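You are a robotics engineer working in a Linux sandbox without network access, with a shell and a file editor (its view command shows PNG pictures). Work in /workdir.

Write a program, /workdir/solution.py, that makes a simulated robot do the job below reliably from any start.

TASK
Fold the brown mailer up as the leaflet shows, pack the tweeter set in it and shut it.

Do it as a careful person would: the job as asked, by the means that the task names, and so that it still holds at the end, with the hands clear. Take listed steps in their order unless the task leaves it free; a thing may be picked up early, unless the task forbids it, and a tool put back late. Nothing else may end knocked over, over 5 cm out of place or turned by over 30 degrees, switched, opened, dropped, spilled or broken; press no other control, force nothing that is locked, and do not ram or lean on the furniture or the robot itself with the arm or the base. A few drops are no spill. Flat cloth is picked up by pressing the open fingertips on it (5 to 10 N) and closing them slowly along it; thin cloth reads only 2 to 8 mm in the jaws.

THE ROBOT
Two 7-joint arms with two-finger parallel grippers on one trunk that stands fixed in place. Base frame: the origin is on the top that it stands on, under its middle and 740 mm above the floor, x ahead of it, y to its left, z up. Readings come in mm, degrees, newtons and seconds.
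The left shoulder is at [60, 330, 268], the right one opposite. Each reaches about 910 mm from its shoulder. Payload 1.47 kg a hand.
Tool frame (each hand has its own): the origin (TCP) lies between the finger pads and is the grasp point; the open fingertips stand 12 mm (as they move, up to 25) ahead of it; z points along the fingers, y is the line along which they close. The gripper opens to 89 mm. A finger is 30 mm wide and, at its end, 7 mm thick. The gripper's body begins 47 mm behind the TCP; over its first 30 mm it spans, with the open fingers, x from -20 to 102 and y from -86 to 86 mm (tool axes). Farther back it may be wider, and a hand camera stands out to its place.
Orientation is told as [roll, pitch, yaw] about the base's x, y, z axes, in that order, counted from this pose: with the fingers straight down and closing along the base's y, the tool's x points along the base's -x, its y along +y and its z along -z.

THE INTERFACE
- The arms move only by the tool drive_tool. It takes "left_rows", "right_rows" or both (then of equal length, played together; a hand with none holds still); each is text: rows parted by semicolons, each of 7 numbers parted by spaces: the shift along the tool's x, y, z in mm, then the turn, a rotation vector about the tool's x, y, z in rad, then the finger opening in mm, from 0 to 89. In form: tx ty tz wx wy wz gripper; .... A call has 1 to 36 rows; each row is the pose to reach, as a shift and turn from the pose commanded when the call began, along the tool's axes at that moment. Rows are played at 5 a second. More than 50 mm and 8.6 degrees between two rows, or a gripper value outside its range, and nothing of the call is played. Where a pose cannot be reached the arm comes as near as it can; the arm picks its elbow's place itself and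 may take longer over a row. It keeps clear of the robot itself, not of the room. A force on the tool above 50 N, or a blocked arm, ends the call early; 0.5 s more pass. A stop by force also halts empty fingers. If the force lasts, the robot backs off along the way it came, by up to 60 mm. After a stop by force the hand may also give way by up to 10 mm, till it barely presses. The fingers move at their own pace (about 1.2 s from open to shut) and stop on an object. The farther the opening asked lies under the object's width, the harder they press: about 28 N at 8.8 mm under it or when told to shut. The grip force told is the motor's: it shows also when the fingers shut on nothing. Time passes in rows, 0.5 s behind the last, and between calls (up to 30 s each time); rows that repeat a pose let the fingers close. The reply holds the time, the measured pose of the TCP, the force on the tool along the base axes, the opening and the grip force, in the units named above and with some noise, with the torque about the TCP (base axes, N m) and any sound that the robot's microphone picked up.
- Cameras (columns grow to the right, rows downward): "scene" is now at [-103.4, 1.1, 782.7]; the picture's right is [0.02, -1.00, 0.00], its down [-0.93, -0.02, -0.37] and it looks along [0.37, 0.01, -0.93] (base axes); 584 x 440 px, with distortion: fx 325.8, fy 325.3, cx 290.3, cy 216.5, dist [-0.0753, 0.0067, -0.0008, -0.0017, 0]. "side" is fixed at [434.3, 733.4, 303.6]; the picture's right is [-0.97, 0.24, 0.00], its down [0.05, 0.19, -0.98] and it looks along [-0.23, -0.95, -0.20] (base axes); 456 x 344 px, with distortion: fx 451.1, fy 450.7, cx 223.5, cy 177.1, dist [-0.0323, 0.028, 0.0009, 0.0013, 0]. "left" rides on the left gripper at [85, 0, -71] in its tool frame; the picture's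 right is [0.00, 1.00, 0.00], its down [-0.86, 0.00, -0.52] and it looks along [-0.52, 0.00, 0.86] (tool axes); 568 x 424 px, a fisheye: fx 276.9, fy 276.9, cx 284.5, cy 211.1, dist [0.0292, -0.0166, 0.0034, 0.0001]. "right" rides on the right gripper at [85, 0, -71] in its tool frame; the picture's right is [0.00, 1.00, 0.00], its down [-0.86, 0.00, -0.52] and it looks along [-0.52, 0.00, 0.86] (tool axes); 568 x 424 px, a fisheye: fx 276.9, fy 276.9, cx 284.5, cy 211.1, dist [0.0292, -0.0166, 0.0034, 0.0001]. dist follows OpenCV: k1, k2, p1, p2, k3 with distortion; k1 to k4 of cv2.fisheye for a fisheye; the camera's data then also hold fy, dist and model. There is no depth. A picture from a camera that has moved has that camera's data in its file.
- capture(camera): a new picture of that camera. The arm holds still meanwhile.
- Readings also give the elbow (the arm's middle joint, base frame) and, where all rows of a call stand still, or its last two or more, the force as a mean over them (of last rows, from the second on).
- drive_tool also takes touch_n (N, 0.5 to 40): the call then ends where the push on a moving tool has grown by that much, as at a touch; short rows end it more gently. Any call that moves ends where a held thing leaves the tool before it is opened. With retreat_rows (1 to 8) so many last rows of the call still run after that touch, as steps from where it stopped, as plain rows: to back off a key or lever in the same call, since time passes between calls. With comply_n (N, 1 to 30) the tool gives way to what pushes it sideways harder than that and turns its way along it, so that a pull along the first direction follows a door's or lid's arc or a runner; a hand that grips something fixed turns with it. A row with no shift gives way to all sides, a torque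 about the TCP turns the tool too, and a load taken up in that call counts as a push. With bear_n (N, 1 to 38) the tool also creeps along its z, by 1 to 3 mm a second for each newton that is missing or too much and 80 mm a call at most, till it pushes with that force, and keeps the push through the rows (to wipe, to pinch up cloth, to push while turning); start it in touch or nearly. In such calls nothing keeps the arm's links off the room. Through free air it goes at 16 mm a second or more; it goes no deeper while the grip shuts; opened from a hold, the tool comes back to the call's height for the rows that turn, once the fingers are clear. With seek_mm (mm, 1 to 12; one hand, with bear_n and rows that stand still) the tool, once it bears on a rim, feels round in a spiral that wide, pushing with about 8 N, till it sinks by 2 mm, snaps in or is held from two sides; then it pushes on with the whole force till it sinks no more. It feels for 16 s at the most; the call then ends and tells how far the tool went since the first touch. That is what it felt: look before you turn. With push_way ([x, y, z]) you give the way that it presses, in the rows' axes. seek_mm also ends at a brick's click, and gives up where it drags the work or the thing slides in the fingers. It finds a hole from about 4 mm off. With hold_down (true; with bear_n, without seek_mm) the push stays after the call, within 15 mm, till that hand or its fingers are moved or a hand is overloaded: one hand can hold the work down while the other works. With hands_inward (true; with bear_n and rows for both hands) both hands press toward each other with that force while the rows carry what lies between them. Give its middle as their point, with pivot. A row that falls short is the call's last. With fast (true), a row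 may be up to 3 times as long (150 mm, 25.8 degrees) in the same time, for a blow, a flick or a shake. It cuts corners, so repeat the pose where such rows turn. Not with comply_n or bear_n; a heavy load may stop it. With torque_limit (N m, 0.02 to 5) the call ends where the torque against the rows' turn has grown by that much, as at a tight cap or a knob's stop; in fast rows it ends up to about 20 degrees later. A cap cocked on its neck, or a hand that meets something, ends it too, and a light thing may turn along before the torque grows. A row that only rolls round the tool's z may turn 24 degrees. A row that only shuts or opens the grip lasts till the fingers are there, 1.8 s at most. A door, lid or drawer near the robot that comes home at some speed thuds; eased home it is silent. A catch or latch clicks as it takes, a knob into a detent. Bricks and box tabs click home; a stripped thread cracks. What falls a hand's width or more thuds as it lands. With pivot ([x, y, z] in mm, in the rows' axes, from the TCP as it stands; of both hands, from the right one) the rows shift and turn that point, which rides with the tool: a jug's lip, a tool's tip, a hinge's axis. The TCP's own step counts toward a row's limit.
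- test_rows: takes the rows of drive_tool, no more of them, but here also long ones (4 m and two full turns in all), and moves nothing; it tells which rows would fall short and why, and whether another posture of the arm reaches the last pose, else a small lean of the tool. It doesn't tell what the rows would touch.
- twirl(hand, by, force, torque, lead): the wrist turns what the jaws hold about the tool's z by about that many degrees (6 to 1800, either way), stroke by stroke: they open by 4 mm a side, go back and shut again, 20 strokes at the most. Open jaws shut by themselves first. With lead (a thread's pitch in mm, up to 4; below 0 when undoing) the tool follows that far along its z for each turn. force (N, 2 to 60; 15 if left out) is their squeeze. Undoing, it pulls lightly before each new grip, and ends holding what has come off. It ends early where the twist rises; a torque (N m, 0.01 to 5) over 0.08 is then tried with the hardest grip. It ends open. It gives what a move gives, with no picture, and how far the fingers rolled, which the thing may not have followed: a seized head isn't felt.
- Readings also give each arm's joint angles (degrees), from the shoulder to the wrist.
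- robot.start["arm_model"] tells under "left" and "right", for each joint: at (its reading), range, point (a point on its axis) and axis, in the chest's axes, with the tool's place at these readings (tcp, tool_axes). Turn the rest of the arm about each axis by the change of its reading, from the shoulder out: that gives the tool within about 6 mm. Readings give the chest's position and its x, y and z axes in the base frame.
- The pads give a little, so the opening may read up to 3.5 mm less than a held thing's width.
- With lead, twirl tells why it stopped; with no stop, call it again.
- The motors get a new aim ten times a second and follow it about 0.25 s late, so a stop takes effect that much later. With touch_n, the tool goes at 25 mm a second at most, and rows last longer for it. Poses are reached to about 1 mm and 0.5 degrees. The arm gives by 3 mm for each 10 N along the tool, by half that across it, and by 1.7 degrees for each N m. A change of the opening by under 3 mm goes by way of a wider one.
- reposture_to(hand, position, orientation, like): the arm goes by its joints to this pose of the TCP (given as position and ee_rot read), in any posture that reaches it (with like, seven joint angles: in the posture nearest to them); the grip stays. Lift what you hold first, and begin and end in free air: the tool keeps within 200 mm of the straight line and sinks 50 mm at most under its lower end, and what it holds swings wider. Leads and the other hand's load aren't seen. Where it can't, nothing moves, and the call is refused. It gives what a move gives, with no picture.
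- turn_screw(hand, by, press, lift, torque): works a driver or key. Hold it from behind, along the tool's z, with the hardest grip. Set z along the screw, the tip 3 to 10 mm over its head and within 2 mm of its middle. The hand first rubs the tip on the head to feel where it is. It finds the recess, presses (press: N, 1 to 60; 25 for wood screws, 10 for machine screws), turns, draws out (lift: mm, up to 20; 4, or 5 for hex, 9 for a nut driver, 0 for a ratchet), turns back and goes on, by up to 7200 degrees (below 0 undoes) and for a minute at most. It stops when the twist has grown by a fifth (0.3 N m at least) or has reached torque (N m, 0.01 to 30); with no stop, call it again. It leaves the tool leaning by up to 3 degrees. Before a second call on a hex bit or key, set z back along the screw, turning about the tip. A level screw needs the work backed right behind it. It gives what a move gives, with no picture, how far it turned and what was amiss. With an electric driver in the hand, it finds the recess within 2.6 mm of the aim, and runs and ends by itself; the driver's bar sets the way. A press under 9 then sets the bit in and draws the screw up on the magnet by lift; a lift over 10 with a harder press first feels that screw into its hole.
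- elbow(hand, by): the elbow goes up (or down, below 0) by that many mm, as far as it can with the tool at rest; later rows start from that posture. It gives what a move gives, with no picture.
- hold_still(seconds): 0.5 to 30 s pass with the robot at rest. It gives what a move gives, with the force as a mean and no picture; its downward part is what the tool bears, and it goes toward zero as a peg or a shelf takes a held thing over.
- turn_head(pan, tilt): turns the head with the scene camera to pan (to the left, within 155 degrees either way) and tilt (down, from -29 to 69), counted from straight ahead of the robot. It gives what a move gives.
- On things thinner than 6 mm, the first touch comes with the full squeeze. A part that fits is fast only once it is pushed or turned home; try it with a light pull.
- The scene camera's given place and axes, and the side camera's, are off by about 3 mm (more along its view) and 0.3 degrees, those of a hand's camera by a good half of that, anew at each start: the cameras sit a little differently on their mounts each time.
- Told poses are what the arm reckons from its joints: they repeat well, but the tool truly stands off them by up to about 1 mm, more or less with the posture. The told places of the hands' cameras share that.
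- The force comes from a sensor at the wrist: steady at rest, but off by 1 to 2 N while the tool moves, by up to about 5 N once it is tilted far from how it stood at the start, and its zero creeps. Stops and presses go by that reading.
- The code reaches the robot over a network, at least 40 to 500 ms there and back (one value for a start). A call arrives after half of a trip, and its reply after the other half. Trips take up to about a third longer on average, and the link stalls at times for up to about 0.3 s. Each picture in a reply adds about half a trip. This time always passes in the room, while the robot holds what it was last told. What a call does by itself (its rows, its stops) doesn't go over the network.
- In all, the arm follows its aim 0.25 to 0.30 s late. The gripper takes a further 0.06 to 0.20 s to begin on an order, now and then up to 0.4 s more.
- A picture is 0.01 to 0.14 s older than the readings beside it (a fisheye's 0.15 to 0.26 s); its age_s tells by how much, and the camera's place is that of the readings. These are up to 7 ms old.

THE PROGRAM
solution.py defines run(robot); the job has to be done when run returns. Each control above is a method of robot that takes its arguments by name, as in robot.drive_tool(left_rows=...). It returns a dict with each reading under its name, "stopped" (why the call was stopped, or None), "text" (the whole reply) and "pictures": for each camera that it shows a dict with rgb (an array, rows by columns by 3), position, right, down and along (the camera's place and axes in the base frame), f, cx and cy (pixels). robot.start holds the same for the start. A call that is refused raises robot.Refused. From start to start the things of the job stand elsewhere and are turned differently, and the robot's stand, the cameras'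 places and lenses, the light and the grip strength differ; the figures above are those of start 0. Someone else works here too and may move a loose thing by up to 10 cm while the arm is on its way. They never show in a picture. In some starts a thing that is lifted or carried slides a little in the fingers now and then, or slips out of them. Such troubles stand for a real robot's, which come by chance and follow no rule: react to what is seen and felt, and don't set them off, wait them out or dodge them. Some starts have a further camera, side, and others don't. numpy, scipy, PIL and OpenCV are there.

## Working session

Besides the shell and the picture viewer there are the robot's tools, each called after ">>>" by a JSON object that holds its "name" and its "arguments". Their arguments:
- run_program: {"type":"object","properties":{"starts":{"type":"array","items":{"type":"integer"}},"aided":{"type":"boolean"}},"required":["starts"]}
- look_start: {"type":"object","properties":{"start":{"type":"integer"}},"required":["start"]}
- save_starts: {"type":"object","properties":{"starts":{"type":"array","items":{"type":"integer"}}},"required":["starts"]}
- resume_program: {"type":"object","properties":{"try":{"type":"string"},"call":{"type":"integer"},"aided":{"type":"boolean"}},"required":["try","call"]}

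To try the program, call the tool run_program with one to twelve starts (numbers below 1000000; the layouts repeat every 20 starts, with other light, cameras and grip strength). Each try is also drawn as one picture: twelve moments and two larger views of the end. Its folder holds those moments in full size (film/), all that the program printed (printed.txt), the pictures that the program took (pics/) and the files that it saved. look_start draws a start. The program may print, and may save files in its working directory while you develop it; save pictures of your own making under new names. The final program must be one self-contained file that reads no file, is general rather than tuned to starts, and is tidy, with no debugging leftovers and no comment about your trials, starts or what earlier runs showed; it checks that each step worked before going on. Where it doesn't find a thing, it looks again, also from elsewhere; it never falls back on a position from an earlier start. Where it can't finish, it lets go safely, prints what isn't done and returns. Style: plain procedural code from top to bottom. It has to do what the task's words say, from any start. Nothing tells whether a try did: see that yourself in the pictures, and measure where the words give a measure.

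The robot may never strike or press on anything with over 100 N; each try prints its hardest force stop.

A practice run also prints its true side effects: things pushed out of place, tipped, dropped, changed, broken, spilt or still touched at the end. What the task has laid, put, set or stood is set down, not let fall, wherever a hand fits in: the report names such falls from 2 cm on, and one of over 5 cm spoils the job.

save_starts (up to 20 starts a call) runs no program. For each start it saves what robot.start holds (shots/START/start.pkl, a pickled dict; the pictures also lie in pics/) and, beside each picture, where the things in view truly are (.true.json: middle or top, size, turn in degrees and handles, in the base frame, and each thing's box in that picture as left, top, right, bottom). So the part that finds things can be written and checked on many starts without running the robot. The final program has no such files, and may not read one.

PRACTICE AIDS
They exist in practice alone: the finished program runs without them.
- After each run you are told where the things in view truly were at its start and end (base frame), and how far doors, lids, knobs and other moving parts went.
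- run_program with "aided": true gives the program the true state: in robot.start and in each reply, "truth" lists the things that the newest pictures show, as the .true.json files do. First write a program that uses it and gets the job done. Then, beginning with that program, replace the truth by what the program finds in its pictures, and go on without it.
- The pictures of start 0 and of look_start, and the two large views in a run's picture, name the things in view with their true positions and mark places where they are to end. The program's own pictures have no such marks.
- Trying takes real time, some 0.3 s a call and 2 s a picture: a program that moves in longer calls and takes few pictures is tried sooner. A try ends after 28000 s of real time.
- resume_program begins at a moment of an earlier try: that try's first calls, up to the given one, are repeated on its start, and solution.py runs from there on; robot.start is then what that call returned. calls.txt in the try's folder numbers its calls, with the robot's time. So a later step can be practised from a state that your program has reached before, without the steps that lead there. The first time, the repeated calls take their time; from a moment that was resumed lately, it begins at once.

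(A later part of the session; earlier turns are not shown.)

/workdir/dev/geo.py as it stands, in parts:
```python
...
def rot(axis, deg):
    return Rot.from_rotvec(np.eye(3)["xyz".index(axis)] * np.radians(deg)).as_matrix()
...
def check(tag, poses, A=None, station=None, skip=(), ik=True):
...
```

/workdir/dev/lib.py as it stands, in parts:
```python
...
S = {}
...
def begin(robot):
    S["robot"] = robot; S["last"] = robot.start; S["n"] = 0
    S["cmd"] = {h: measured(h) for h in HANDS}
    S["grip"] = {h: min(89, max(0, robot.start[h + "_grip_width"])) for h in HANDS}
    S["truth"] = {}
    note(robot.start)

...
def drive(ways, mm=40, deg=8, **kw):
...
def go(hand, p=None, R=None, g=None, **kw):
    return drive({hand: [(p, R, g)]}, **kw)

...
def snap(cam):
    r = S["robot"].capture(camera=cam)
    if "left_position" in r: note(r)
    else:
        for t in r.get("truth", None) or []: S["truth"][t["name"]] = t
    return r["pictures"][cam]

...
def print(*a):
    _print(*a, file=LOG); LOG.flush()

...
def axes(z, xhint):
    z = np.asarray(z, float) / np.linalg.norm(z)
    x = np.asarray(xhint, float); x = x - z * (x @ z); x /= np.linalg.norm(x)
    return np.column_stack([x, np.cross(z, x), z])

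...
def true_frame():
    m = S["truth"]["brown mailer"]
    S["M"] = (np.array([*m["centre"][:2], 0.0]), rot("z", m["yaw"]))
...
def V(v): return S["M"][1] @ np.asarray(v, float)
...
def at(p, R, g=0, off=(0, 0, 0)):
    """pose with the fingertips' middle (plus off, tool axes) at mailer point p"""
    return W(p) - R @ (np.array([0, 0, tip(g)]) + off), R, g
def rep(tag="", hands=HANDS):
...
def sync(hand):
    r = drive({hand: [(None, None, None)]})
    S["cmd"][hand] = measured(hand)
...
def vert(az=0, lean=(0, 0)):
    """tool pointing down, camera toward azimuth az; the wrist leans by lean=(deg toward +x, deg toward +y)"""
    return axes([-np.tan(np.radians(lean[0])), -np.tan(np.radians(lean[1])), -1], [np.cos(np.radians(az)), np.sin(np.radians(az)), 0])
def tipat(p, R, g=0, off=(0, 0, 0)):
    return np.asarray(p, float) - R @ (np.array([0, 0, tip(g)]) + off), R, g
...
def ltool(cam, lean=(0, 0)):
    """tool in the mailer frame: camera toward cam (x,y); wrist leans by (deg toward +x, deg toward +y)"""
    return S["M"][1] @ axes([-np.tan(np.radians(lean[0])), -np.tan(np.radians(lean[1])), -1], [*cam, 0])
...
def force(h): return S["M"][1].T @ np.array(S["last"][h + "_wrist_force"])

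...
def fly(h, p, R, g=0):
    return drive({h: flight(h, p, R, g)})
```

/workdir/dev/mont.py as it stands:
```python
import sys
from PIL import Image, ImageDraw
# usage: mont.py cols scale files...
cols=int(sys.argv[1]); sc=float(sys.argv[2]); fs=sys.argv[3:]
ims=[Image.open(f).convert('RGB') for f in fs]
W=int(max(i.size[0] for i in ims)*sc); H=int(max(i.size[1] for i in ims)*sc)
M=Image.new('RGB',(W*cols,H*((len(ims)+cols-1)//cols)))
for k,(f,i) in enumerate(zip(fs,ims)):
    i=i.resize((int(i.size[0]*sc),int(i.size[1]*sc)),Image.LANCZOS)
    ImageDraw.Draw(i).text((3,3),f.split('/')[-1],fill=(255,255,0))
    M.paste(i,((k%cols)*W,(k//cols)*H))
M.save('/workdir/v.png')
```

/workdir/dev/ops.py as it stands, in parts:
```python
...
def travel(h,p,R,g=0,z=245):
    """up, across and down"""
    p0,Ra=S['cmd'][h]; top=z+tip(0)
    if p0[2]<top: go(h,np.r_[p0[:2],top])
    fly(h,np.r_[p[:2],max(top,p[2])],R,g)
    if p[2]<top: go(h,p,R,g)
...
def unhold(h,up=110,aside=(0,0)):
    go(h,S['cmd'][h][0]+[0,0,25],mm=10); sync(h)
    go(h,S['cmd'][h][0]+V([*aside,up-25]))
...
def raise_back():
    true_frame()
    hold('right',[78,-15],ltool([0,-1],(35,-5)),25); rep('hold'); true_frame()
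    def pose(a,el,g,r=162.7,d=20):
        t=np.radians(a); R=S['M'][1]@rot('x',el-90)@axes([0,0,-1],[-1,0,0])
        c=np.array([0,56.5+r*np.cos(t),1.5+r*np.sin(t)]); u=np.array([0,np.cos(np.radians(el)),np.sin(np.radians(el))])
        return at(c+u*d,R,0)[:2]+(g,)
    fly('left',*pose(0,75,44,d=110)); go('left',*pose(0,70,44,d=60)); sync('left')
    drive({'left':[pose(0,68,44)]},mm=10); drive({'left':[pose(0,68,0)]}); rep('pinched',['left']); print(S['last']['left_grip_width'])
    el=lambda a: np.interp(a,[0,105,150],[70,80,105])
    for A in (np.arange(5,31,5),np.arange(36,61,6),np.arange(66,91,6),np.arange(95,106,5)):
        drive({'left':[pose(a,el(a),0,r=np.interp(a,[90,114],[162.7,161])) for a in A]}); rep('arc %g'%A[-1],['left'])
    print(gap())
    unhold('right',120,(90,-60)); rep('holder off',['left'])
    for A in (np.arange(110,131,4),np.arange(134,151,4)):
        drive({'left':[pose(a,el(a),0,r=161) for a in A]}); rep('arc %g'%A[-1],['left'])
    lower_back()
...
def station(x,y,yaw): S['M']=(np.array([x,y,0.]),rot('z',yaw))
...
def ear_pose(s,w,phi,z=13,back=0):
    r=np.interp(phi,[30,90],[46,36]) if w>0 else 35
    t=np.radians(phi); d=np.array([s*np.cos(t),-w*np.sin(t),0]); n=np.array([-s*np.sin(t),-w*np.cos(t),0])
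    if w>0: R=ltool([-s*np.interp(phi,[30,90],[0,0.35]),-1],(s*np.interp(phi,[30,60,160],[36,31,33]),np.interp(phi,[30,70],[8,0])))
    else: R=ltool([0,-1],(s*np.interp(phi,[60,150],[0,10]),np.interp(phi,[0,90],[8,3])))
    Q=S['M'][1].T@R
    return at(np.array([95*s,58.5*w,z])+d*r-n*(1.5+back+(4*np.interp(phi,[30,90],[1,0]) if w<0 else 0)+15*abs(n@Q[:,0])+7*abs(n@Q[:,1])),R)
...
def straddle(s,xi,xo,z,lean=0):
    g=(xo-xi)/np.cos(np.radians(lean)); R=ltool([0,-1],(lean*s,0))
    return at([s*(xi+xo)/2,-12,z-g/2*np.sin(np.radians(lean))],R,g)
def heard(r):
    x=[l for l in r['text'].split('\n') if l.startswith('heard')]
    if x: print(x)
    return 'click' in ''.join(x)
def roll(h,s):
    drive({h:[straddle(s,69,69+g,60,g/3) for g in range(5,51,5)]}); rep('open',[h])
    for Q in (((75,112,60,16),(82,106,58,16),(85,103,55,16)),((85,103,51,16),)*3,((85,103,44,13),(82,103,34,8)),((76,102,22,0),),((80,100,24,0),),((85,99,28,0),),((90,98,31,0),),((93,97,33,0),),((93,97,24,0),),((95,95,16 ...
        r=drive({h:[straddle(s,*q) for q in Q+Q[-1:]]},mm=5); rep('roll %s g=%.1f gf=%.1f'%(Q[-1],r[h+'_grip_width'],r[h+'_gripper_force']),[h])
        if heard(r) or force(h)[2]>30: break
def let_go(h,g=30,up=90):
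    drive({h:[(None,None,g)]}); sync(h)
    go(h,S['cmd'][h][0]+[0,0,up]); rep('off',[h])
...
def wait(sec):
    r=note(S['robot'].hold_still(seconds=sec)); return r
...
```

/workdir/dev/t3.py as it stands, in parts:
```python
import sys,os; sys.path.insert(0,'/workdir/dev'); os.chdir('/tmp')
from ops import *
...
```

```bash
cd /workdir && sed -i 's/np.interp(phi,\[30,70\],\[8,0\])))/np.interp(phi,[30,70,130],[8,0,-10])))/' dev/ops.py && grep -n "30,70" dev/ops.py | cut -c1-200; cat > solution.py <<'E'
import sys; sys.path.insert(0,'/workdir/dev')
from ops import *
from lib import print
def run(robot):
    begin(robot); true_frame(); S['grip']['right']=32; S['grip']['left']=21
    h='left'; s=-1
    for Q in (((76,104,22,0),),((72,106,10,0),),((78,106,13,0),),((84,106,16,0),),((88,106,19,0),),((92,106,22,0),),((96,106,25,0),),((95,100,26,0),),((93,97,20,0),)):
        r=drive({h:[straddle(s,*q) for q in Q+Q[-1:]]},mm=5); rep('roll %s g=%.1f gf=%.1f'%(Q[-1],r[h+'_grip_width'],r[h+'_gripper_force']),[h])
        if heard(r) or force(h)[2]>30: break
    let_go('left',30,220)
    unhold('right',250); rep('end')
E
```

```text
112:    if w>0: R=ltool([-s*np.interp(phi,[30,90],[0,0.35]),-1],(s*np.interp(phi,[30,60,160],[36,31,33]),np.interp(phi,[30,70,130],[8,0,-10])))
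198:    for P in ([(58,148),(75,148),(95,148),(110,145)],[(118,125),(125,100)],[(130,70),(134,52),(138,46)],[(145,44),(152,42)],[(top,41)]*2):
```

>>> {"name": "resume_program", "arguments": {"try": "043_start7", "call": 327, "aided": true}}

```text
start 7: the program ran to its end; ended at 629 s after 16 calls; force stops 0; side effects: none; picture: runs/044_start7/film.png
truly, at the start (base frame, mm): brown mailer middle [246.0, -151.0, 2.0], turned 79.0 degrees; tweeter set middle [205.0, 242.0, 19.0], turned 65.0 degrees; brown mailer inside top [242.0, -150.0, 3.0], turned 79.0 degrees; brown mailer right inner wall middle [280.0, 30.0, 2.0], turned to 0.0 degrees (shut 90.0, open 0.0); brown mailer left front ear middle [305.0, -283.0, 2.0], turned to -0.0 degrees (shut 90.0, open 0.0); brown mailer right wall top middle [275.0, 1.0, 2.0], turned to 0.0 degrees (shut 90.0, open 0.0); brown mailer right front ear middle [349.0, -48.0, 2.0], turned to -0.0 degrees (shut 90.0, open 0.0); brown mailer right outer wall middle [269.0, -28.0, 2.0], turned to -0.0 degrees (shut 90.0, open 0.0); brown mailer front wall middle [328.0, -166.0, 2.0], turned to 0.0 degrees (shut 90.0, open 0.0); brown mailer left wall top middle [218.0, -303.0, 2.0], turned to 0.0 degrees (shut 90.0, open 0.0); brown mailer left outer wall middle [224.0, -274.0, 2.0], turned to -0.0 degrees (shut 90.0, open 0.0); brown mailer left inner wall middle [213.0, -332.0, 2.0], turned to 0.0 degrees (shut 90.0, open 0.0); brown mailer right back ear middle [188.0, -18.0, 2.0], turned to 0.0 degrees (shut 90.0, open 0.0); brown mailer left back ear middle [144.0, -254.0, 2.0], turned to 0.0 degrees (shut 90.0, open 0.0); brown mailer right lid wing middle [103.0, -16.0, 2.0], turned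 to 0.0 degrees (shut 90.0, open 0.0); brown mailer back wall middle [165.0, -136.0, 2.0], turned to -0.0 degrees (shut 90.0, open 0.0)
truly, at the end (base frame, mm): brown mailer middle [233.0, -51.0, 2.0], turned -93.0 degrees; tweeter set middle [232.0, 331.0, 19.0], turned 179.0 degrees; brown mailer inside top [237.0, -51.0, 3.0], turned -93.0 degrees; brown mailer tuck flap middle [292.0, -54.0, 187.0], turned to 2.3 degrees (shut 90.0, open 0.0); brown mailer left lid wing middle [298.0, 52.0, 111.0], turned to 0.5 degrees (shut 90.0, open 0.0); brown mailer right lid wing middle [286.0, -160.0, 111.0], turned to 0.6 degrees (shut 90.0, open 0.0); brown mailer lid middle [292.0, -54.0, 109.0], turned to 2.5 degrees (shut 90.0, open 0.0); brown mailer left wall top middle [238.0, 44.0, 55.0], turned to 80.5 degrees (shut 90.0, open 0.0); brown mailer right wall top middle [228.0, -146.0, 55.0], turned to 81.0 degrees (shut 90.0, open 0.0); brown mailer left inner wall middle [238.0, 40.0, 30.0], turned to 98.6 degrees (shut 90.0, open 0.0); brown mailer left outer wall middle [239.0, 47.0, 28.0], turned to 89.5 degrees (shut 90.0, open 0.0); brown mailer left front ear middle [206.0, 46.0, 27.0], turned to 89.5 degrees (shut 90.0, open 0.0); brown mailer left back ear middle [271.0, 42.0, 28.0], turned to 89.5 degrees (shut 90.0, open 0.0); brown mailer right inner wall middle [228.0, -142.0, 30.0], turned to 98.1 degrees (shut 90.0, open 0.0); brown mailer right outer wall middle [228.0, -149.0, 28.0], turned to 89.5 degrees (shut 90.0, open 0.0); brown mailer right back ear middle [261.0, -148.0, 28.0], turned to 89.5 degrees (shut 90.0, open 0.0)
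truly, parts that move: brown mailer right inner wall turns from 90 (shut) to 0 (open) degrees: 0 at the start, 0 to 98.5 on the way, 98.1 at the end; brown mailer left front ear turns from 90 (shut) to 0 (open) degrees: -0 at the start, -35.3 to 149.5 on the way, 89.5 at the end; brown mailer right wall top turns from 90 (shut) to 0 (open) degrees: 0 at the start, 0 to 81 on the way, 81 at the end; brown mailer right front ear turns from 90 (shut) to 0 (open) degrees: -0 at the start, -0 to 89.5 on the way, 89.5 at the end; brown mailer right outer wall turns from 90 (shut) to 0 (open) degrees: -0 at the start, -0 to 89.5 on the way, 89.5 at the end; brown mailer front wall turns from 90 (shut) to 0 (open) degrees: 0 at the start, 0 to 89.6 on the way, 89.1 at the end; brown mailer left wall top turns from 90 (shut) to 0 (open) degrees: 0 at the start, 0 to 98.3 on the way, 80.5 at the end; brown mailer left outer wall turns from 90 (shut) to 0 (open) degrees: -0 at the start, -0 to 90.5 on the way, 89.5 at the end
```

```bash
cd /workdir && dev/lg . 200
```

```text
#328 roll (76, 104, 22, 0) g=28.8 gf=1.0 L tip=[-91.8 -12.2 21.3] F=[1.1 0.3 2. ] | M=[234, -52] -93 FW=89.2 BW=87.8 lfe=89.4 rfe=89.5 lbe=89.4 rbe=89.5 lo=88.8 lt=98.3 li=57.3 ro=89.5 rt=81 ri=98.1
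#329 roll (72, 106, 10, 0) g=47.5 gf=0.9 L tip=[-91.3 -11.5 9.9] F=[0.9 0.9 -0.2] | li=53.6
#330 roll (78, 106, 13, 0) g=29.3 gf=2.8 L tip=[-91.7 -11.3 12.6] F=[5.5 -0.2 -1.2] | lt=96.9 li=62.9
#331 roll (84, 106, 16, 0) g=24.9 gf=4.8 L tip=[-92. -11. 16.6] F=[10.1 0.6 -1.2] | M=[234, -51] -93 lt=96.4 li=63.7
#332 roll (88, 106, 19, 0) g=20.9 gf=5.2 L tip=[-93.1 -11.2 20.1] F=[10.5 0.5 -0.5] | M=[234, -50] -93 lt=95 li=65.6
#333 roll (92, 106, 22, 0) g=16.5 gf=6.2 L tip=[-96.3 -11.2 21.9] F=[10.2 0.7 -1.1] | M=[234, -49] -93 lt=79.3 li=88.7
#334 roll (96, 106, 25, 0) g=12.8 gf=7.0 L tip=[-98.4 -11.6 24.2] F=[10.5 0.7 -4.5] | M=[234, -48] -93 lo=89.3 lt=71.5 li=102.1
#335 roll (95, 100, 26, 0) g=9.7 gf=13.1 L tip=[-99.5 -11.8 24.2] F=[-1.5 2.2 0.1] | BW=87.2 lo=90.4 li=108.7
#336 roll (93, 97, 20, 0) g=9.7 gf=12.3 L tip=[-99.3 -11.4 21.1] F=[-10.4 -0.1 12.8] | lfe=90 lbe=90 lt=80.4 li=100
['heard: click, click']
#339 off L tip=[-98.6 -12.3 238. ] F=[-0.5 0.3 -0.2] | M=[234, -49] -93 lfe=89.5 li=98.6 LID=2.6 TF=2.3
 stopped: stopped in row 3 (right hand): the held thing left the tool; the commanded pose is now the
#343 end L tip=[-98.6 -12.4 238.5] F=[-0.6 0.4 -0.5] R tip=[59.6 -11.7 253.3] F=[0.8 -0.4 -1.5] | M=[233, -51] -93 lbe=89.5 lo=89.5
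343 628.7 s drive_tool

00:43
```

```bash
cd /workdir && python3 - <<'E'
s=open('dev/ops.py').read()
a=s.index("def roll(h,s):"); b=s.index("def let_go")
s=s[:a]+'''def roll(h,s):
    drive({h:[straddle(s,69,69+g,60,g/3) for g in range(5,51,5)]}); rep('open',[h])
    for Q in (((75,112,60,16),(82,106,58,16),(85,103,55,16),(85,103,51,16),(85,103,44,13),(82,103,34,8),(76,104,22,0),(72,106,10,0)),
              ((78,106,13),(84,106,16),(88,106,19),(92,106,22),(96,106,25)),((95,99,26),),((95,99,20),),((95,99,16),)):
        r=drive({h:[straddle(s,*q) for q in Q+Q[-1:]]},mm=3); rep('roll %s g=%.1f gf=%.1f'%(Q[-1],r[h+'_grip_width'],r[h+'_gripper_force']),[h])
        if heard(r) or force(h)[2]>30: break
'''+s[b:]
s+='''
def grip_front(h,x):
    s=np.sign(x); R=ltool([s,0],(8*s,0))
    travel(h,*at([x,-57,75],R,36)); sync(h)
    go(h,*at([x,-57,30],R,0)[:2],36); drive({h:[(None,None,0)]}); rep('FW pinched %.1f'%S['last'][h+'_grip_width'],[h])
def wing_pose(s,x,yf,g,z=110,lean=55,cam=1,yh=57.5):
    R=ltool([s*cam,0],(s*lean,0)); c,n=np.cos(np.radians(lean)),np.sin(np.radians(lean))
    return at([s*(x+15*c),yh+yf+g/2,z-15*n],R,g)
def wing_path(s,**kw):
    P=[]
    for w,r in ((-15,41),(0,41),(15,41),(30,40),(45,38),(60,35),(75,32),(90,29)):
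        t=np.radians(w); P.append(wing_pose(s,87+r*np.cos(t)+1.5*np.sin(t),-r*np.sin(t)+7+1.5*np.cos(t),44,np.interp(w,[30,90],[108,120]),**kw))
    return P+[wing_pose(s,*q,120,**kw) for q in ((78,-20,38),(68,-15,28),(62,-5,10))]
def wing(h,s):
    P=wing_path(s); p,R,g=P[0]
    travel(h,p+V([40*s,10,0]),R,g); sync(h); go(h,p); rep('at wing',[h])
    for Q in (P[1:3],P[3:5],P[5:8],P[8:10],P[10:]*2):
        drive({h:Q},mm=6); rep('wing g=%.0f'%S['last'][h+'_grip_width'],[h])
    wait(5); rep('dwell',[h])
    drive({h:[P[9],P[8],P[7],wing_pose(s,150,-22,44,125)]},mm=10); rep('wing left',[h])
    go(h,S['cmd'][h][0]+[0,0,140]); sync(h)
'''
open('dev/ops.py','w').write(s)
E
cat > dev/t3.py <<'E'
import sys,os; sys.path.insert(0,'/workdir/dev'); os.chdir('/tmp')
from ops import *
import builtins; print=builtins.print
import geo
for s,h,o,st in ((-1,'left','right',(233,-50,-90)),(1,'right','left',(233,-50,-90)),(1,'right','left',(233,0,-90))):
    station(*st); c='l' if s<0 else 'r'
    H=at([-45*s,-57,30],ltool([-s,0],(-8*s,0)),3)
    for cam in (1,-1):
      P=wing_path(s,cam=cam)
      for i,w in ((0,0),(7,90),(10,165)):
        A={'FW':89,'BW':88,'LID':3,c+'w':w}
        for k in 'lr': A.update({k+'fe':90,k+'be':90,k+'o':90,k+'t':81,k+'i':99})
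        geo.check('%d cam%d %d'%(s,cam,i),{h:P[i],o:H},A,st,skip=(c+'w','FW'))
E
python3 dev/t3.py
```

```text
-1 cam1 0: l[mast 179.6 z59 x362 J4=161 J6=53 J7=35 ] r[mast 81.4 z73 x198 J4=176 J6=22 J7=136 ] hands (171.4, 'rear')
-1 cam1 7: l[mast 138.5 z71 x317 J4=166 J6=46 J7=39 LID-tip 20] r[mast 81.4 z73 x198 J4=176 J6=22 J7=136 ] hands (115.0, 'rear')
-1 cam1 10: l[mast 139.7 z72 x303 J4=164 J6=43 J7=39 LID-fing 3 TF-fing 23] r[mast 81.4 z73 x198 J4=176 J6=22 J7=136 ] hands (106.8, 'body2')
-1 cam-1 0: l[mast 179.6 z108 x362 J4=161 J6=53 J7=-145 ] r[mast 81.4 z73 x198 J4=176 J6=22 J7=136 ] hands (171.4, 'rear')
-1 cam-1 7: l[mast 138.5 z120 x317 J4=166 J6=46 J7=-141 LID-tip 20] r[mast 81.4 z73 x198 J4=176 J6=22 J7=136 ] hands (115.0, 'rear')
-1 cam-1 10: l[mast 139.7 z120 x302 J4=164 J6=43 J7=-141 LID-fing 3 TF-fing 23] r[mast 81.4 z73 x198 J4=176 J6=22 J7=136 ] hands (106.8, 'body2')
1 cam1 0: r[mast 167.6 z59 x362 J4=161 J6=64 J7=32 ] l[mast 56.3 z73 x198 J4=159 J6=18 J7=151 ] hands (171.4, 'tip')
1 cam1 7: r[mast 135.5 z71 x317 J4=170 J6=61 J7=38 LID-tip 20] l[mast 56.3 z73 x198 J4=159 J6=18 J7=151 ] hands (115.0, 'tip')
1 cam1 10: r[mast 136.2 z72 x303 J4=170 J6=57 J7=40 LID-fing 3 TF-fing 23] l[mast 56.3 z73 x198 J4=159 J6=18 J7=151 ] hands (106.8, 'tip')
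1 cam-1 0: r[mast 167.6 z108 x362 J4=161 J6=64 J7=-148 ] l[mast 56.3 z73 x198 J4=159 J6=18 J7=151 ] hands (171.4, 'tip')
1 cam-1 7: r[mast 136.0 z120 x317 J4=171 J6=59 J7=-141 LID-tip 20] l[mast 56.3 z73 x198 J4=159 J6=18 J7=151 ] hands (115.0, 'tip')
1 cam-1 10: r[mast 138.5 z120 x302 J4=171 J6=56 J7=-140 LID-fing 3 TF-fing 23] l[mast 56.3 z73 x198 J4=159 J6=18 J7=151 ] hands (106.8, 'tip')
1 cam1 0: r[mast 176.6 z59 x362 J4=162 J6=58 J7=34 ] l[mast 57.8 z73 x198 J4=168 J6=19 J7=143 ] hands (171.4, 'tip')
1 cam1 7: r[mast 138.5 z71 x317 J4=170 J6=53 J7=40 LID-tip 20] l[mast 57.8 z73 x198 J4=168 J6=19 J7=143 ] hands (115.0, 'tip')
1 cam1 10: r[mast 138.5 z72 x303 J4=168 J6=49 J7=40 LID-fing 3 TF-fing 23] l[mast 57.8 z73 x198 J4=168 J6=19 J7=143 ] hands (106.8, 'tip')
1 cam-1 0: r[mast 178.2 z108 x362 J4=162 J6=58 J7=-146 ] l[mast 57.8 z73 x198 J4=168 J6=19 J7=143 ] hands (171.4, 'tip')
1 cam-1 7: r[mast 138.5 z120 x317 J4=170 J6=52 J7=-140 LID-tip 20] l[mast 57.8 z73 x198 J4=168 J6=19 J7=143 ] hands (115.0, 'tip')
1 cam-1 10: r[mast 138.5 z120 x302 J4=168 J6=49 J7=-140 LID-fing 3 TF-fing 23] l[mast 57.8 z73 x198 J4=168 J6=19 J7=143 ] hands (106.8, 'tip')
```

```bash
cd /workdir && cat >> dev/ops.py <<'E'

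def tf_pose(s,lam,a,g=0,d=0,x=30):
    l,t=np.radians(lam),np.radians(lam+a); u=np.array([0,-np.sin(t),np.cos(t)])
    c=np.array([s*x,57.5-110*np.sin(l),54.3+110*np.cos(l)])+u*(26+d)
    return at(c,S['M'][1]@axes(-u,[s,0,0]))[:2]+(g,)
def fold_tuck(h,s,top=105,dwell=6):
    travel(h,*tf_pose(s,0,0,60,45)); sync(h); go(h,*tf_pose(s,0,0,60)); drive({h:[(None,None,0)]}); rep('TF pinched %.1f'%S['last'][h+'_grip_width'],[h])
    for Q in (((-10,10),(-20,20),(-28,32)),((-34,44),(-38,56),(-40,68),(-40,80)),((-40,92),(-40,top))):
        drive({h:[tf_pose(s,*q) for q in Q]},mm=15,deg=6); rep('tuck %s'%(Q[-1],),[h])
    wait(dwell); rep('dwell',[h])
    drive({h:[tf_pose(s,*q) for q in ((-34,90),(-28,75),(-22,60))]},mm=15,deg=6); rep('back',[h])
    drive({h:[(None,None,44)]}); go(h,*tf_pose(s,-22,60,44,60)); sync(h); rep('off',[h])
def pack(h,yc=-6):
    T=S['truth']['tweeter set']; c=np.array([*T['centre'][:2],17.]); az=(T['yaw']+90)%180-90
    R=rot('z',az)@vert(0); travel(h,*tipat(c+[0,0,45],R,89)); sync(h); f0=force(h); go(h,*tipat(c,R,57)[:2],89); go(h,g=0); print('grip',S['last'][h+'_grip_width'])
    go(h,tipat(c+[0,0,110],R,57)[0]); wait(1); print('weight',force(h)-f0); true_frame()
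    R=ltool([-1,0]); fly(h,at([-190,-50,125],R,57)[0],R,0)
    drive({h:[at([0,yc-35,115],R,57)[:2]+(0,),at([0,yc,85],R,57)[:2]+(0,),at([0,yc,28],R,57)[:2]+(0,)]},mm=25); rep('over',[h])
    go(h,at([0,yc,15],R,57)[0],touch_n=2,mm=2); rep('down',[h]); drive({h:[(None,None,66)]*2}); go(h,at([0,yc,90],R,57)[0]); go(h,at([0,-40,250],R,57)[0]); sync(h); rep('packed',[h])
    snap('scene'); print(S['truth']['tweeter set'])
E
cat > dev/t3.py <<'E'
import sys,os; sys.path.insert(0,'/workdir/dev'); os.chdir('/tmp')
from ops import *
import builtins; print=builtins.print
import geo
for s,h,o,st in ((-1,'left','right',(233,-50,-90)),(1,'right','left',(233,-50,-90)),(1,'right','left',(233,0,-90))):
    station(*st); c='l' if s<0 else 'r'
    H=at([-45*s,-57,30],ltool([-s,0],(-8*s,0)),3)
    for lam,a in ((0,0),(-40,80),(-40,105)):
        A={'FW':89,'BW':88,'LID':2+lam,'TF':a,'lw':90,'rw':90}
        for k in 'lr': A.update({k+'fe':90,k+'be':90,k+'o':90,k+'t':81,k+'i':99})
        geo.check('%d %d %d'%(s,lam,a),{h:tf_pose(s,lam,a,3),o:H},A,st,skip=('TF','FW'))
E
python3 dev/t3.py
```

```text
-1 0 0: l[mast 234.4 z236 x263 J4=129 J6=60 J7=146 ] r[mast 81.4 z73 x198 J4=176 J6=22 J7=136 rw-body 19] hands (45.0, 'l6')
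-1 -40 80: l[mast 133.8 z177 x302 J4=143 J6=44 J7=-161 ] r[mast 81.4 z73 x198 J4=176 J6=22 J7=136 ] hands (22.2, 'l6')
-1 -40 105: l[mast 40.1 z134 x294 J4=146 J6=64 J7=-128 LID-tip 22] r[mast 81.4 z73 x198 J4=176 J6=22 J7=136 ] hands (2.6, 'rear')
1 0 0: r[mast 208.9 z236 x263 J4=143 J6=62 J7=135 ] l[mast 56.3 z73 x198 J4=159 J6=18 J7=151 lw-body 19] hands (45.1, 'body2')
1 -40 80: r[mast 138.4 z177 x302 J4=165 J6=21 J7=148 ] l[mast 56.3 z73 x198 J4=159 J6=18 J7=151 ] hands (22.2, 'rear')
1 -40 105: r[mast 51.1 z134 x294 J4=165 J6=60 J7=-127 LID-tip 22] l[mast 56.3 z73 x198 J4=159 J6=18 J7=151 ] hands (2.5, 'body2')
1 0 0: r[mast 234.4 z236 x263 J4=136 J6=60 J7=141 ] l[mast 57.8 z73 x198 J4=168 J6=19 J7=143 lw-body 19] hands (45.1, 'body2')
1 -40 80: r[mast 133.8 z177 x302 J4=152 J6=43 J7=-162 ] l[mast 57.8 z73 x198 J4=168 J6=19 J7=143 ] hands (22.2, 'rear')
1 -40 105: r[mast 40.1 z134 x294 J4=155 J6=62 J7=-127 LID-tip 22] l[mast 57.8 z73 x198 J4=168 J6=19 J7=143 ] hands (2.5, 'body2')
```

```bash
cd /workdir && python3 - <<'E'
s=open('dev/ops.py').read()
s=s.replace("def tf_pose(s,lam,a,g=0,d=0,x=30):","def tf_pose(s,lam,a,g=0,d=0,x=45):").replace("axes(-u,[s,0,0]))[:2]+(g,)","axes(-u,[-s,0,0]))[:2]+(g,)")
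s=s.replace("(((-10,10),(-20,20),(-28,32)),((-34,44),(-38,56),(-40,68),(-40,80)),((-40,92),(-40,top)))","(((-10,10),(-20,20),(-30,32)),((-40,44),(-48,56),(-55,68),(-60,80)),((-60,92),(-60,top)))")
s=s.replace("((-34,90),(-28,75),(-22,60))","((-52,92),(-44,80),(-34,68),(-25,60))").replace("tf_pose(s,-22,60,44,60)","tf_pose(s,-25,60,44,60)")
open('dev/ops.py','w').write(s)
E
sed -i 's/((0,0),(-40,80),(-40,105))/((0,0),(-60,80),(-60,105),(-25,60))/' dev/t3.py; python3 dev/t3.py
cat > solution.py <<'E'
import sys; sys.path.insert(0,'/workdir/dev')
from ops import *
from lib import print
def run(robot):
    begin(robot); true_frame(); S['grip']['right']=32; S['grip']['left']=30
    go('left',S['cmd']['left'][0]+[30,100,0]); sync('right'); true_frame()
    grip_front('right',45); true_frame()
    wing('left',-1)
    let_go('right',36,230); go('right',S['cmd']['right'][0]+[60,-130,0]); true_frame()
    grip_front('left',-45); true_frame()
    wing('right',1); true_frame()
    fold_tuck('right',1)
    go('right',S['cmd']['right'][0]+[0,-200,30])
    let_go('left',36,230)
    pack('left')
E
```

```text
-1 0 0: l[mast 234.4 z236 x263 J4=131 J6=60 J7=-35 ] r[mast 81.4 z73 x198 J4=176 J6=22 J7=136 rw-body 19] hands (56.0, 'l6')
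-1 -60 80: l[mast 253.4 z169 x344 J4=138 J6=36 J7=-17 ] r[mast 81.4 z73 x198 J4=176 J6=22 J7=136 ] hands (60.4, 'l6')
-1 -60 105: l[mast 131.6 z140 x333 J4=145 J6=41 J7=31 LID-tip 22] r[mast 81.4 z73 x198 J4=176 J6=22 J7=136 ] hands (36.0, 'l6')
-1 -25 60: l[mast 136.3 z200 x275 J4=146 J6=44 J7=8 ] r[mast 81.4 z73 x198 J4=176 J6=22 J7=136 ] hands (11.9, 'l6')
1 0 0: r[mast 223.6 z236 x263 J4=145 J6=62 J7=-44 ] l[mast 56.3 z73 x198 J4=159 J6=18 J7=151 lw-body 19] hands (56.1, 'body')
1 -60 80: r[mast 226.2 z169 x344 J4=154 J6=32 J7=-30 ] l[mast 56.3 z73 x198 J4=159 J6=18 J7=151 ] hands (60.2, 'l6')
1 -60 105: r[mast 140.6 z140 x333 J4=162 J6=32 J7=27 LID-tip 22] l[mast 56.3 z73 x198 J4=159 J6=18 J7=151 ] hands (35.2, 'stalk')
1 -25 60: r[mast 145.1 z200 x275 J4=163 J6=40 J7=-6 ] l[mast 56.3 z73 x198 J4=159 J6=18 J7=151 ] hands (12.0, 'stalk')
1 0 0: r[mast 234.5 z236 x263 J4=138 J6=61 J7=-39 ] l[mast 57.8 z73 x198 J4=168 J6=19 J7=143 lw-body 19] hands (56.1, 'body')
1 -60 80: r[mast 253.4 z169 x344 J4=146 J6=34 J7=-22 ] l[mast 57.8 z73 x198 J4=168 J6=19 J7=143 ] hands (60.2, 'l6')
1 -60 105: r[mast 131.6 z140 x333 J4=154 J6=37 J7=30 LID-tip 22] l[mast 57.8 z73 x198 J4=168 J6=19 J7=143 ] hands (35.2, 'stalk')
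1 -25 60: r[mast 136.3 z200 x275 J4=155 J6=42 J7=3 ] l[mast 57.8 z73 x198 J4=168 J6=19 J7=143 ] hands (12.0, 'stalk')
```

>>> {"name": "resume_program", "arguments": {"try": "044_start7", "call": 343, "aided": true}}

```text
start 7: the program ran to its end; ended at 765 s after 79 calls; force stops 0; side effects: none; picture: runs/045_start7/film.png
truly, at the start (base frame, mm): brown mailer middle [246.0, -151.0, 2.0], turned 79.0 degrees; tweeter set middle [205.0, 242.0, 19.0], turned 65.0 degrees; brown mailer inside top [242.0, -150.0, 3.0], turned 79.0 degrees; brown mailer right inner wall middle [280.0, 30.0, 2.0], turned to 0.0 degrees (shut 90.0, open 0.0); brown mailer left front ear middle [305.0, -283.0, 2.0], turned to -0.0 degrees (shut 90.0, open 0.0); brown mailer right wall top middle [275.0, 1.0, 2.0], turned to 0.0 degrees (shut 90.0, open 0.0); brown mailer right front ear middle [349.0, -48.0, 2.0], turned to -0.0 degrees (shut 90.0, open 0.0); brown mailer right outer wall middle [269.0, -28.0, 2.0], turned to -0.0 degrees (shut 90.0, open 0.0); brown mailer front wall middle [328.0, -166.0, 2.0], turned to 0.0 degrees (shut 90.0, open 0.0); brown mailer left wall top middle [218.0, -303.0, 2.0], turned to 0.0 degrees (shut 90.0, open 0.0); brown mailer left outer wall middle [224.0, -274.0, 2.0], turned to -0.0 degrees (shut 90.0, open 0.0); brown mailer left inner wall middle [213.0, -332.0, 2.0], turned to 0.0 degrees (shut 90.0, open 0.0); brown mailer right back ear middle [188.0, -18.0, 2.0], turned to 0.0 degrees (shut 90.0, open 0.0); brown mailer left back ear middle [144.0, -254.0, 2.0], turned to 0.0 degrees (shut 90.0, open 0.0); brown mailer right lid wing middle [103.0, -16.0, 2.0], turned to 0.0 degrees (shut 90.0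, open 0.0); brown mailer back wall middle [165.0, -136.0, 2.0], turned to -0.0 degrees (shut 90.0, open 0.0)
truly, at the end (base frame, mm): brown mailer middle [230.0, -50.0, 2.0], turned -94.0 degrees; tweeter set middle [222.0, -54.0, 22.0], turned -94.0 degrees; brown mailer inside top [234.0, -50.0, 3.0], turned -94.0 degrees; brown mailer tuck flap middle [333.0, -57.0, 173.0], turned to 49.9 degrees (shut 90.0, open 0.0); brown mailer lid middle [317.0, -56.0, 103.0], turned to -20.4 degrees (shut 90.0, open 0.0); brown mailer right lid wing middle [298.0, -152.0, 111.0], turned to 55.2 degrees (shut 90.0, open 0.0); brown mailer left lid wing middle [310.0, 43.0, 112.0], turned to 56.7 degrees (shut 90.0, open 0.0); brown mailer right wall top middle [224.0, -145.0, 55.0], turned to 81.1 degrees (shut 90.0, open 0.0); brown mailer left wall top middle [236.0, 45.0, 55.0], turned to 80.6 degrees (shut 90.0, open 0.0); brown mailer front wall middle [174.0, -46.0, 28.0], turned to 90.4 degrees (shut 90.0, open 0.0); brown mailer right inner wall middle [224.0, -141.0, 30.0], turned to 98.0 degrees (shut 90.0, open 0.0); brown mailer left inner wall middle [236.0, 41.0, 30.0], turned to 98.6 degrees (shut 90.0, open 0.0); brown mailer back wall middle [289.0, -54.0, 28.0], turned to 83.4 degrees (shut 90.0, open 0.0); brown mailer left front ear middle [204.0, 47.0, 27.0], turned to 89.5 degrees (shut 90.0, open 0.0); brown mailer right outer wall middle [224.0, -148.0, 28.0], turned to 89.5 degrees (shut 90.0, open 0.0); brown mailer left outer wall middle [236.0, 48.0, 28.0], turned to 89.5 degrees (shut 90.0, open 0.0)
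truly, parts that move: brown mailer right inner wall turns from 90 (shut) to 0 (open) degrees: 0 at the start, 0 to 98.2 on the way, 98 at the end; brown mailer left front ear turns from 90 (shut) to 0 (open) degrees: -0 at the start, -0 to 90 on the way, 89.5 at the end; brown mailer right wall top turns from 90 (shut) to 0 (open) degrees: 0 at the start, 0 to 81.1 on the way, 81.1 at the end; brown mailer right front ear turns from 90 (shut) to 0 (open) degrees: -0 at the start, -0 to -0 on the way, -0 at the end; brown mailer right outer wall turns from 90 (shut) to 0 (open) degrees: -0 at the start, -0 to 89.5 on the way, 89.5 at the end; brown mailer front wall turns from 90 (shut) to 0 (open) degrees: 0 at the start, 0 to 91.2 on the way, 90.4 at the end; brown mailer left wall top turns from 90 (shut) to 0 (open) degrees: 0 at the start, 0 to 98.3 on the way, 80.6 at the end; brown mailer left outer wall turns from 90 (shut) to 0 (open) degrees: -0 at the start, -0 to 90.5 on the way, 89.5 at the end
```

```bash
cd /workdir && dev/lg . 200
```

```text
#350 FW pinched 2.9 R tip=[44.8 -56.4 29.8] F=[1.2 -0.4 -0.5] | M=[233, -51] -93 FW=89.2 BW=87.2 lfe=89.5 lbe=89.5 rbe=89.5 lo=89.5 lt=80.5 li=98.6 ro=89.5 rt=81 ri=98.1 LID=2.5
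#356 at wing L tip=[-134.7 98.2 95.4] F=[0.2 0.3 -0.3]
#357 wing g=43 L tip=[-135.6 77.9 95.6] F=[-0.9 2.1 -1. ] | M=[233, -50] -93 LID=6.3 lw=10.2
#358 wing g=44 L tip=[-124.6 61.3 98.2] F=[-2.9 2.1 -0.7] | M=[233, -51, 3.0] -93 tilt1 FW=90.6 BW=90.5 LID=8.3 lw=14.3
#359 wing g=46 L tip=[-99.9 56.3 106.3] F=[-6.6 0.1 -1. ] | M=[239, -56, 9.0] -97 tilt4 LID=4.3 lw=36
#360 wing g=31 L tip=[-78.7 55.9 106.7] F=[-5.8 -0.1 0.6] | M=[242, -61, 8.0] -103 tilt4 lw=61.6
#361 wing g=6 L tip=[-73.9 58.4 106.9] F=[-7.1 1.5 -0.2] | M=[240, -60, 9.0] -102 tilt4 lw=93.8
#362 dwell L tip=[-73.4 58.1 106.9] F=[-6.2 1.4 -0.3] | LID=3.8 lw=100.3
#363 wing left L tip=[-157.9 56.9 112.1] F=[0.3 0. -0.6] | M=[233, -49, 7.0] -93 tilt3 LID=0.9 lw=57
#368 off R tip=[45.6 -56.1 259.5] F=[0.8 -0.2 -1.4] | M=[233, -51] -93 TF=2.3
#375 FW pinched 2.9 L tip=[-44.7 -56.8 29.1] F=[-0.3 0.4 -0.2] | M=[231, -52] -94
#379 at wing R tip=[134.9 98.1 96. ] F=[1. -0.1 -1.9]
#380 wing g=44 R tip=[135.1 77.1 95.6] F=[1.6 0.7 -1.9] | M=[230, -52] -94 rw=6
#381 wing g=44 R tip=[123.7 60.9 98.8] F=[2.6 1.7 -1.5] | M=[230, -51, 3.0] -94 tilt1 BW=91 rw=13.8
#382 wing g=47 R tip=[98.5 57. 108. ] F=[7.2 -0.6 -2.1] | M=[237, -46, 9.0] -89 tilt4 FW=91.2 rw=34.4
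#383 wing g=32 R tip=[77.9 55.8 107.5] F=[6.6 -0.8 -2. ] | M=[242, -41, 9.0] -83 tilt4 rw=53.2
#384 wing g=8 R tip=[71.2 57.3 107.9] F=[4.7 -0.4 -1.4] | M=[239, -41, 7.0] -83 tilt3 rw=83.5
#385 dwell R tip=[71.8 57.1 108. ] F=[5.2 -0.3 -1.4] | M=[237, -43, 7.0] -86 tilt3 rw=98.3
#386 wing left R tip=[158.5 57.2 112.3] F=[0.9 -0.2 -1.6] | M=[231, -52, 7.0] -93 tilt3 rw=55.5
#395 TF pinched 2.9 R tip=[45.3 57.2 189.7] F=[0.8 -1.6 -1.5] | M=[231, -51, 7.0] -93 tilt3 LID=-2.6 TF=0.9
#396 tuck (-30, 32) R tip=[45.4 111.8 176.3] F=[1.4 -2.8 0.2] | M=[232, -51, 6.0] -93 tilt3 FW=90.4 BW=83.3 LID=-19.8 TF=28
#397 tuck (-60, 80) R tip=[46.4 146.5 136.5] F=[5.9 1.9 4. ] | M=[230, -48, 5.0] -93 tilt2 LID=-49 TF=75.5
#398 tuck (-60, 105) R tip=[47. 137.8 130.7] F=[8.6 4.7 5.4] | M=[229, -46] -93 LID=-47.6 TF=100.2
#399 dwell R tip=[46.7 137.6 130.3] F=[7.4 4.3 4.5] | M=[229, -45] -93
#400 back R tip=[47.7 90.2 173.9] F=[3.6 0.4 -1.5] | M=[231, -48, 4.0] -93 tilt1 LID=-13.6 TF=54.7
#403 off R tip=[45.1 54.3 225. ] F=[1. -0.4 -1.6] | M=[231, -51, 4.0] -93 tilt1 LID=-19.8 TF=50
#407 off L tip=[-46.9 -55.6 260. ] F=[0.3 0.7 -0.3] | M=[231, -50] -93 LID=-20.4
grip 57.2
weight [-0. 0.4 -2.1]
#416 over L tip=[-0.5 -7. 27.6] F=[-0.3 0.9 -1.6]
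#417 down L tip=[-0.3 -6.9 27.6] F=[-0.3 0.9 -1.9]
#421 packed L tip=[0. -41.1 251.6] F=[-0. 0.9 -0.5] | M=[230, -50] -94
{'name': 'tweeter set', 'centre': [222, -54, 22.0], 'size': [135, 57, 38.0], 'yaw': -94, 'tilt': 0, 'foot_top_z': [3, 41.0]}
422 765.4 s capture

00:52
```

```bash
cd /workdir && ls runs/045_start7/film && sed -n 355,365p runs/045_start7/calls.txt | cut -c1-60
```

```text
00_604s.png
01_636s.png
02_636s.png
03_671s.png
04_671s.png
05_707s.png
06_707s.png
07_744s.png
08_744s.png
09_765s.png
10_765s.png
11_765s.png
355 650.2 s drive_tool
356 651.2 s drive_tool
357 652.6 s drive_tool
358 654.0 s drive_tool
359 655.8 s drive_tool
360 657.2 s drive_tool
361 658.6 s drive_tool
362 664.2 s hold_still
363 667.0 s drive_tool
364 668.4 s drive_tool
365 669.2 s drive_tool
```

View /workdir/runs/045_start7/film.png

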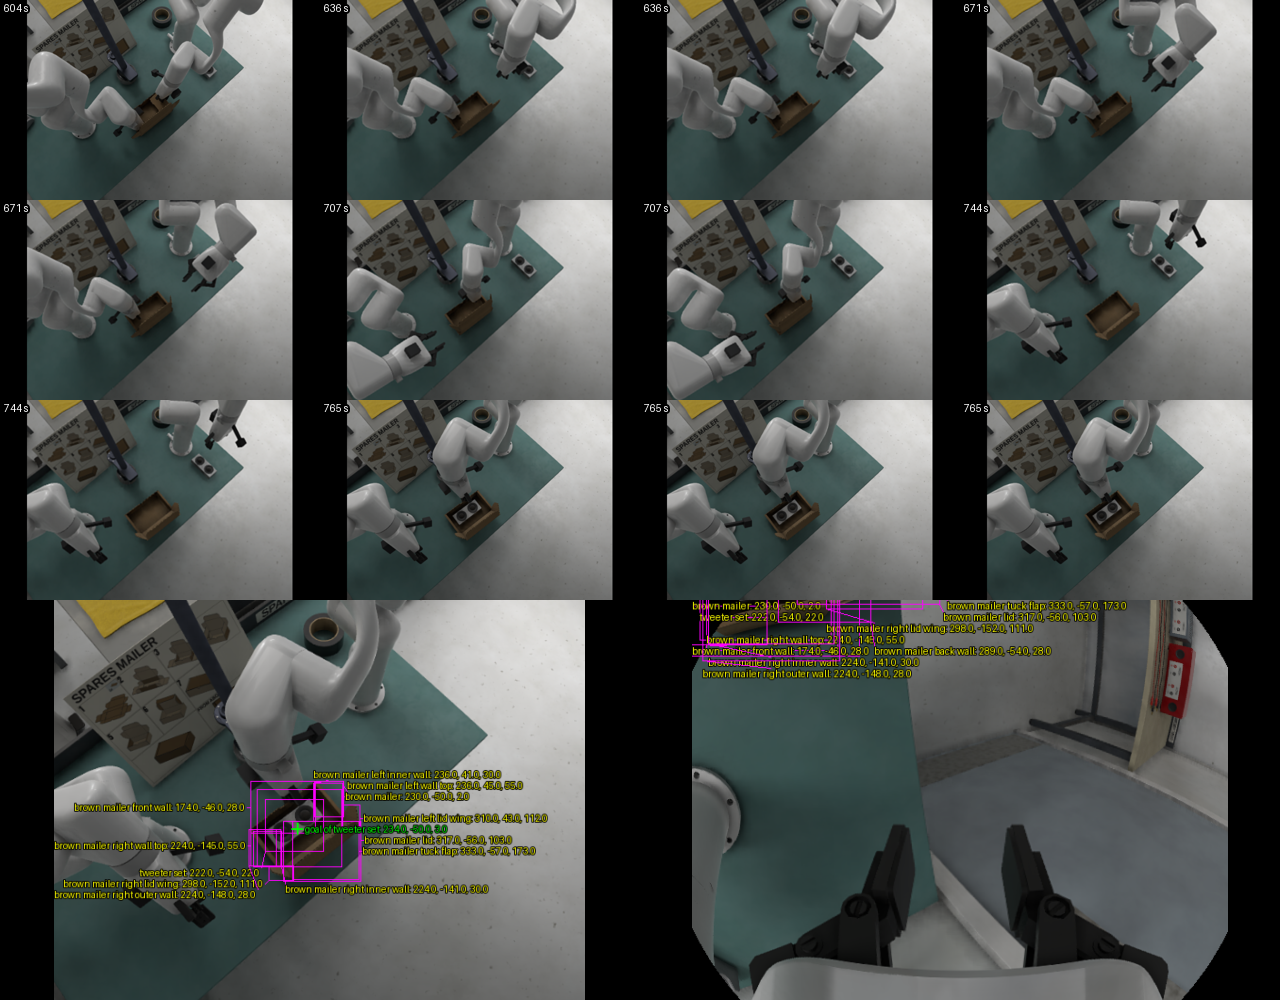

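```bash
cd /workdir && cat > solution.py <<'E'
import sys; sys.path.insert(0,'/workdir/dev')
from ops import *
from lib import print
def run(robot):
    begin(robot); true_frame(); S['grip']['right']=0; S['grip']['left']=44
    P=wing_path(-1); h='left'
    for i,Q in enumerate(P[1:8]):
        drive({h:[Q]},mm=4); rep('wing g=%.0f'%S['last'][h+'_grip_width'],[h])
        if i in (1,2,3,5): snap('left')
E
```

```text
(no output)
```

>>> {"name": "resume_program", "arguments": {"try": "045_start7", "call": 356, "aided": true}}

```text
start 7: the program ran to its end; ended at 660 s after 11 calls; force stops 0; side effects: pk mailer front is still touched; pk mailer left dust is still touched; picture: runs/046_start7/film.png
truly, at the start (base frame, mm): brown mailer middle [246.0, -151.0, 2.0], turned 79.0 degrees; tweeter set middle [205.0, 242.0, 19.0], turned 65.0 degrees; brown mailer inside top [242.0, -150.0, 3.0], turned 79.0 degrees; brown mailer right inner wall middle [280.0, 30.0, 2.0], turned to 0.0 degrees (shut 90.0, open 0.0); brown mailer left front ear middle [305.0, -283.0, 2.0], turned to -0.0 degrees (shut 90.0, open 0.0); brown mailer right wall top middle [275.0, 1.0, 2.0], turned to 0.0 degrees (shut 90.0, open 0.0); brown mailer right front ear middle [349.0, -48.0, 2.0], turned to -0.0 degrees (shut 90.0, open 0.0); brown mailer right outer wall middle [269.0, -28.0, 2.0], turned to -0.0 degrees (shut 90.0, open 0.0); brown mailer front wall middle [328.0, -166.0, 2.0], turned to 0.0 degrees (shut 90.0, open 0.0); brown mailer left wall top middle [218.0, -303.0, 2.0], turned to 0.0 degrees (shut 90.0, open 0.0); brown mailer left outer wall middle [224.0, -274.0, 2.0], turned to -0.0 degrees (shut 90.0, open 0.0); brown mailer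 left inner wall middle [213.0, -332.0, 2.0], turned to 0.0 degrees (shut 90.0, open 0.0); brown mailer right back ear middle [188.0, -18.0, 2.0], turned to 0.0 degrees (shut 90.0, open 0.0); brown mailer left back ear middle [144.0, -254.0, 2.0], turned to 0.0 degrees (shut 90.0, open 0.0); brown mailer right lid wing middle [103.0, -16.0, 2.0], turned to 0.0 degrees (shut 90.0, open 0.0); brown mailer back wall middle [165.0, -136.0, 2.0], turned to -0.0 degrees (shut 90.0, open 0.0)
truly, at the end (base frame, mm): brown mailer middle [239.0, -56.0, 9.0], turned -98.0 degrees; tweeter set middle [232.0, 331.0, 19.0], turned 179.0 degrees; brown mailer inside top [243.0, -57.0, 11.0], turned -98.0 degrees; brown mailer left lid wing middle [289.0, 33.0, 124.0], turned to 36.0 degrees (shut 90.0, open 0.0); brown mailer front wall middle [182.0, -50.0, 34.0], turned to 90.6 degrees (shut 90.0, open 0.0); brown mailer right wall top middle [224.0, -153.0, 56.0], turned to 81.0 degrees (shut 90.0, open 0.0); brown mailer right inner wall middle [226.0, -148.0, 31.0], turned to 98.1 degrees (shut 90.0, open 0.0); brown mailer left wall top middle [250.0, 35.0, 69.0], turned to 80.5 degrees (shut 90.0, open 0.0); brown mailer right outer wall middle [225.0, -155.0, 29.0], turned to 89.5 degrees (shut 90.0, open 0.0); brown mailer left back ear middle [282.0, 32.0, 41.0], turned to 89.5 degrees (shut 90.0, open 0.0); brown mailer left outer wall middle [251.0, 40.0, 42.0], turned to 89.5 degrees (shut 90.0, open 0.0); brown mailer left inner wall middle [250.0, 33.0, 43.0], turned to 98.6 degrees (shut 90.0, open 0.0); brown mailer left front ear middle [220.0, 41.0, 39.0], turned to 89.5 degrees (shut 90.0, open 0.0); brown mailer back wall middle [294.0, -65.0, 37.0], turned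 to 90.0 degrees (shut 90.0, open 0.0); brown mailer lid middle [287.0, -70.0, 118.0], turned to 5.0 degrees (shut 90.0, open 0.0); brown mailer right lid wing middle [272.0, -175.0, 112.0], turned to 0.6 degrees (shut 90.0, open 0.0)
truly, parts that move: brown mailer right inner wall turns from 90 (shut) to 0 (open) degrees: 0 at the start, 0 to 98.1 on the way, 98.1 at the end; brown mailer left front ear turns from 90 (shut) to 0 (open) degrees: -0 at the start, -0 to 89.5 on the way, 89.5 at the end; brown mailer right wall top turns from 90 (shut) to 0 (open) degrees: 0 at the start, 0 to 81 on the way, 81 at the end; brown mailer right front ear turns from 90 (shut) to 0 (open) degrees: -0 at the start, -0 to -0 on the way, -0 at the end; brown mailer right outer wall turns from 90 (shut) to 0 (open) degrees: -0 at the start, -0 to 89.5 on the way, 89.5 at the end; brown mailer front wall turns from 90 (shut) to 0 (open) degrees: 0 at the start, 0 to 90.6 on the way, 90.6 at the end; brown mailer left wall top turns from 90 (shut) to 0 (open) degrees: 0 at the start, 0 to 80.5 on the way, 80.5 at the end; brown mailer left outer wall turns from 90 (shut) to 0 (open) degrees: -0 at the start, -0 to 89.5 on the way, 89.5 at the end
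```

```bash
cd /workdir && dev/lg . 200; python3 dev/mont.py 2 1 $(ls runs/046_start7/pics/*left.png | tail -4)
```

```text
#357 wing g=43 L tip=[-136.3 88.3 95.6] F=[-0. 0.7 0. ] | M=[233, -51] -93 FW=89.2 BW=87.2 lfe=89.5 lo=89.5 lt=80.5 li=98.6 ro=89.5 rt=81 ri=98.1 LID=2.9 lw=3 TF=2.3
#358 wing g=43 L tip=[-135.6 78.1 95.8] F=[-1. 1.9 -0.9] | M=[233, -50] -93 LID=6.3 lw=10.2
#360 wing g=44 L tip=[-131.1 68.8 95.4] F=[-1.3 2. -0.7] | BW=88.2 LID=7.9 lw=13.6
#362 wing g=44 L tip=[-124. 61.4 98.8] F=[-2.9 2.3 -0.7] | M=[233, -51, 3.0] -93 tilt1 FW=90.5 BW=89.9 lw=14.7
#364 wing g=45 L tip=[-115.7 56.8 101.5] F=[-5. 1.4 -1. ] | M=[235, -53, 5.0] -94 tilt2 LID=7.3 lw=22
#365 wing g=46 L tip=[-107.7 55.2 104.5] F=[-6.5 -0. -0.6] | M=[237, -54, 7.0] -96 tilt3 LID=6.8 lw=28.9
#367 wing g=46 L tip=[-99.1 56.9 107.2] F=[-6.4 0.1 -1.4] | M=[239, -56, 9.0] -98 tilt4 LID=5 lw=36
367 660.0 s drive_tool

00:57
```

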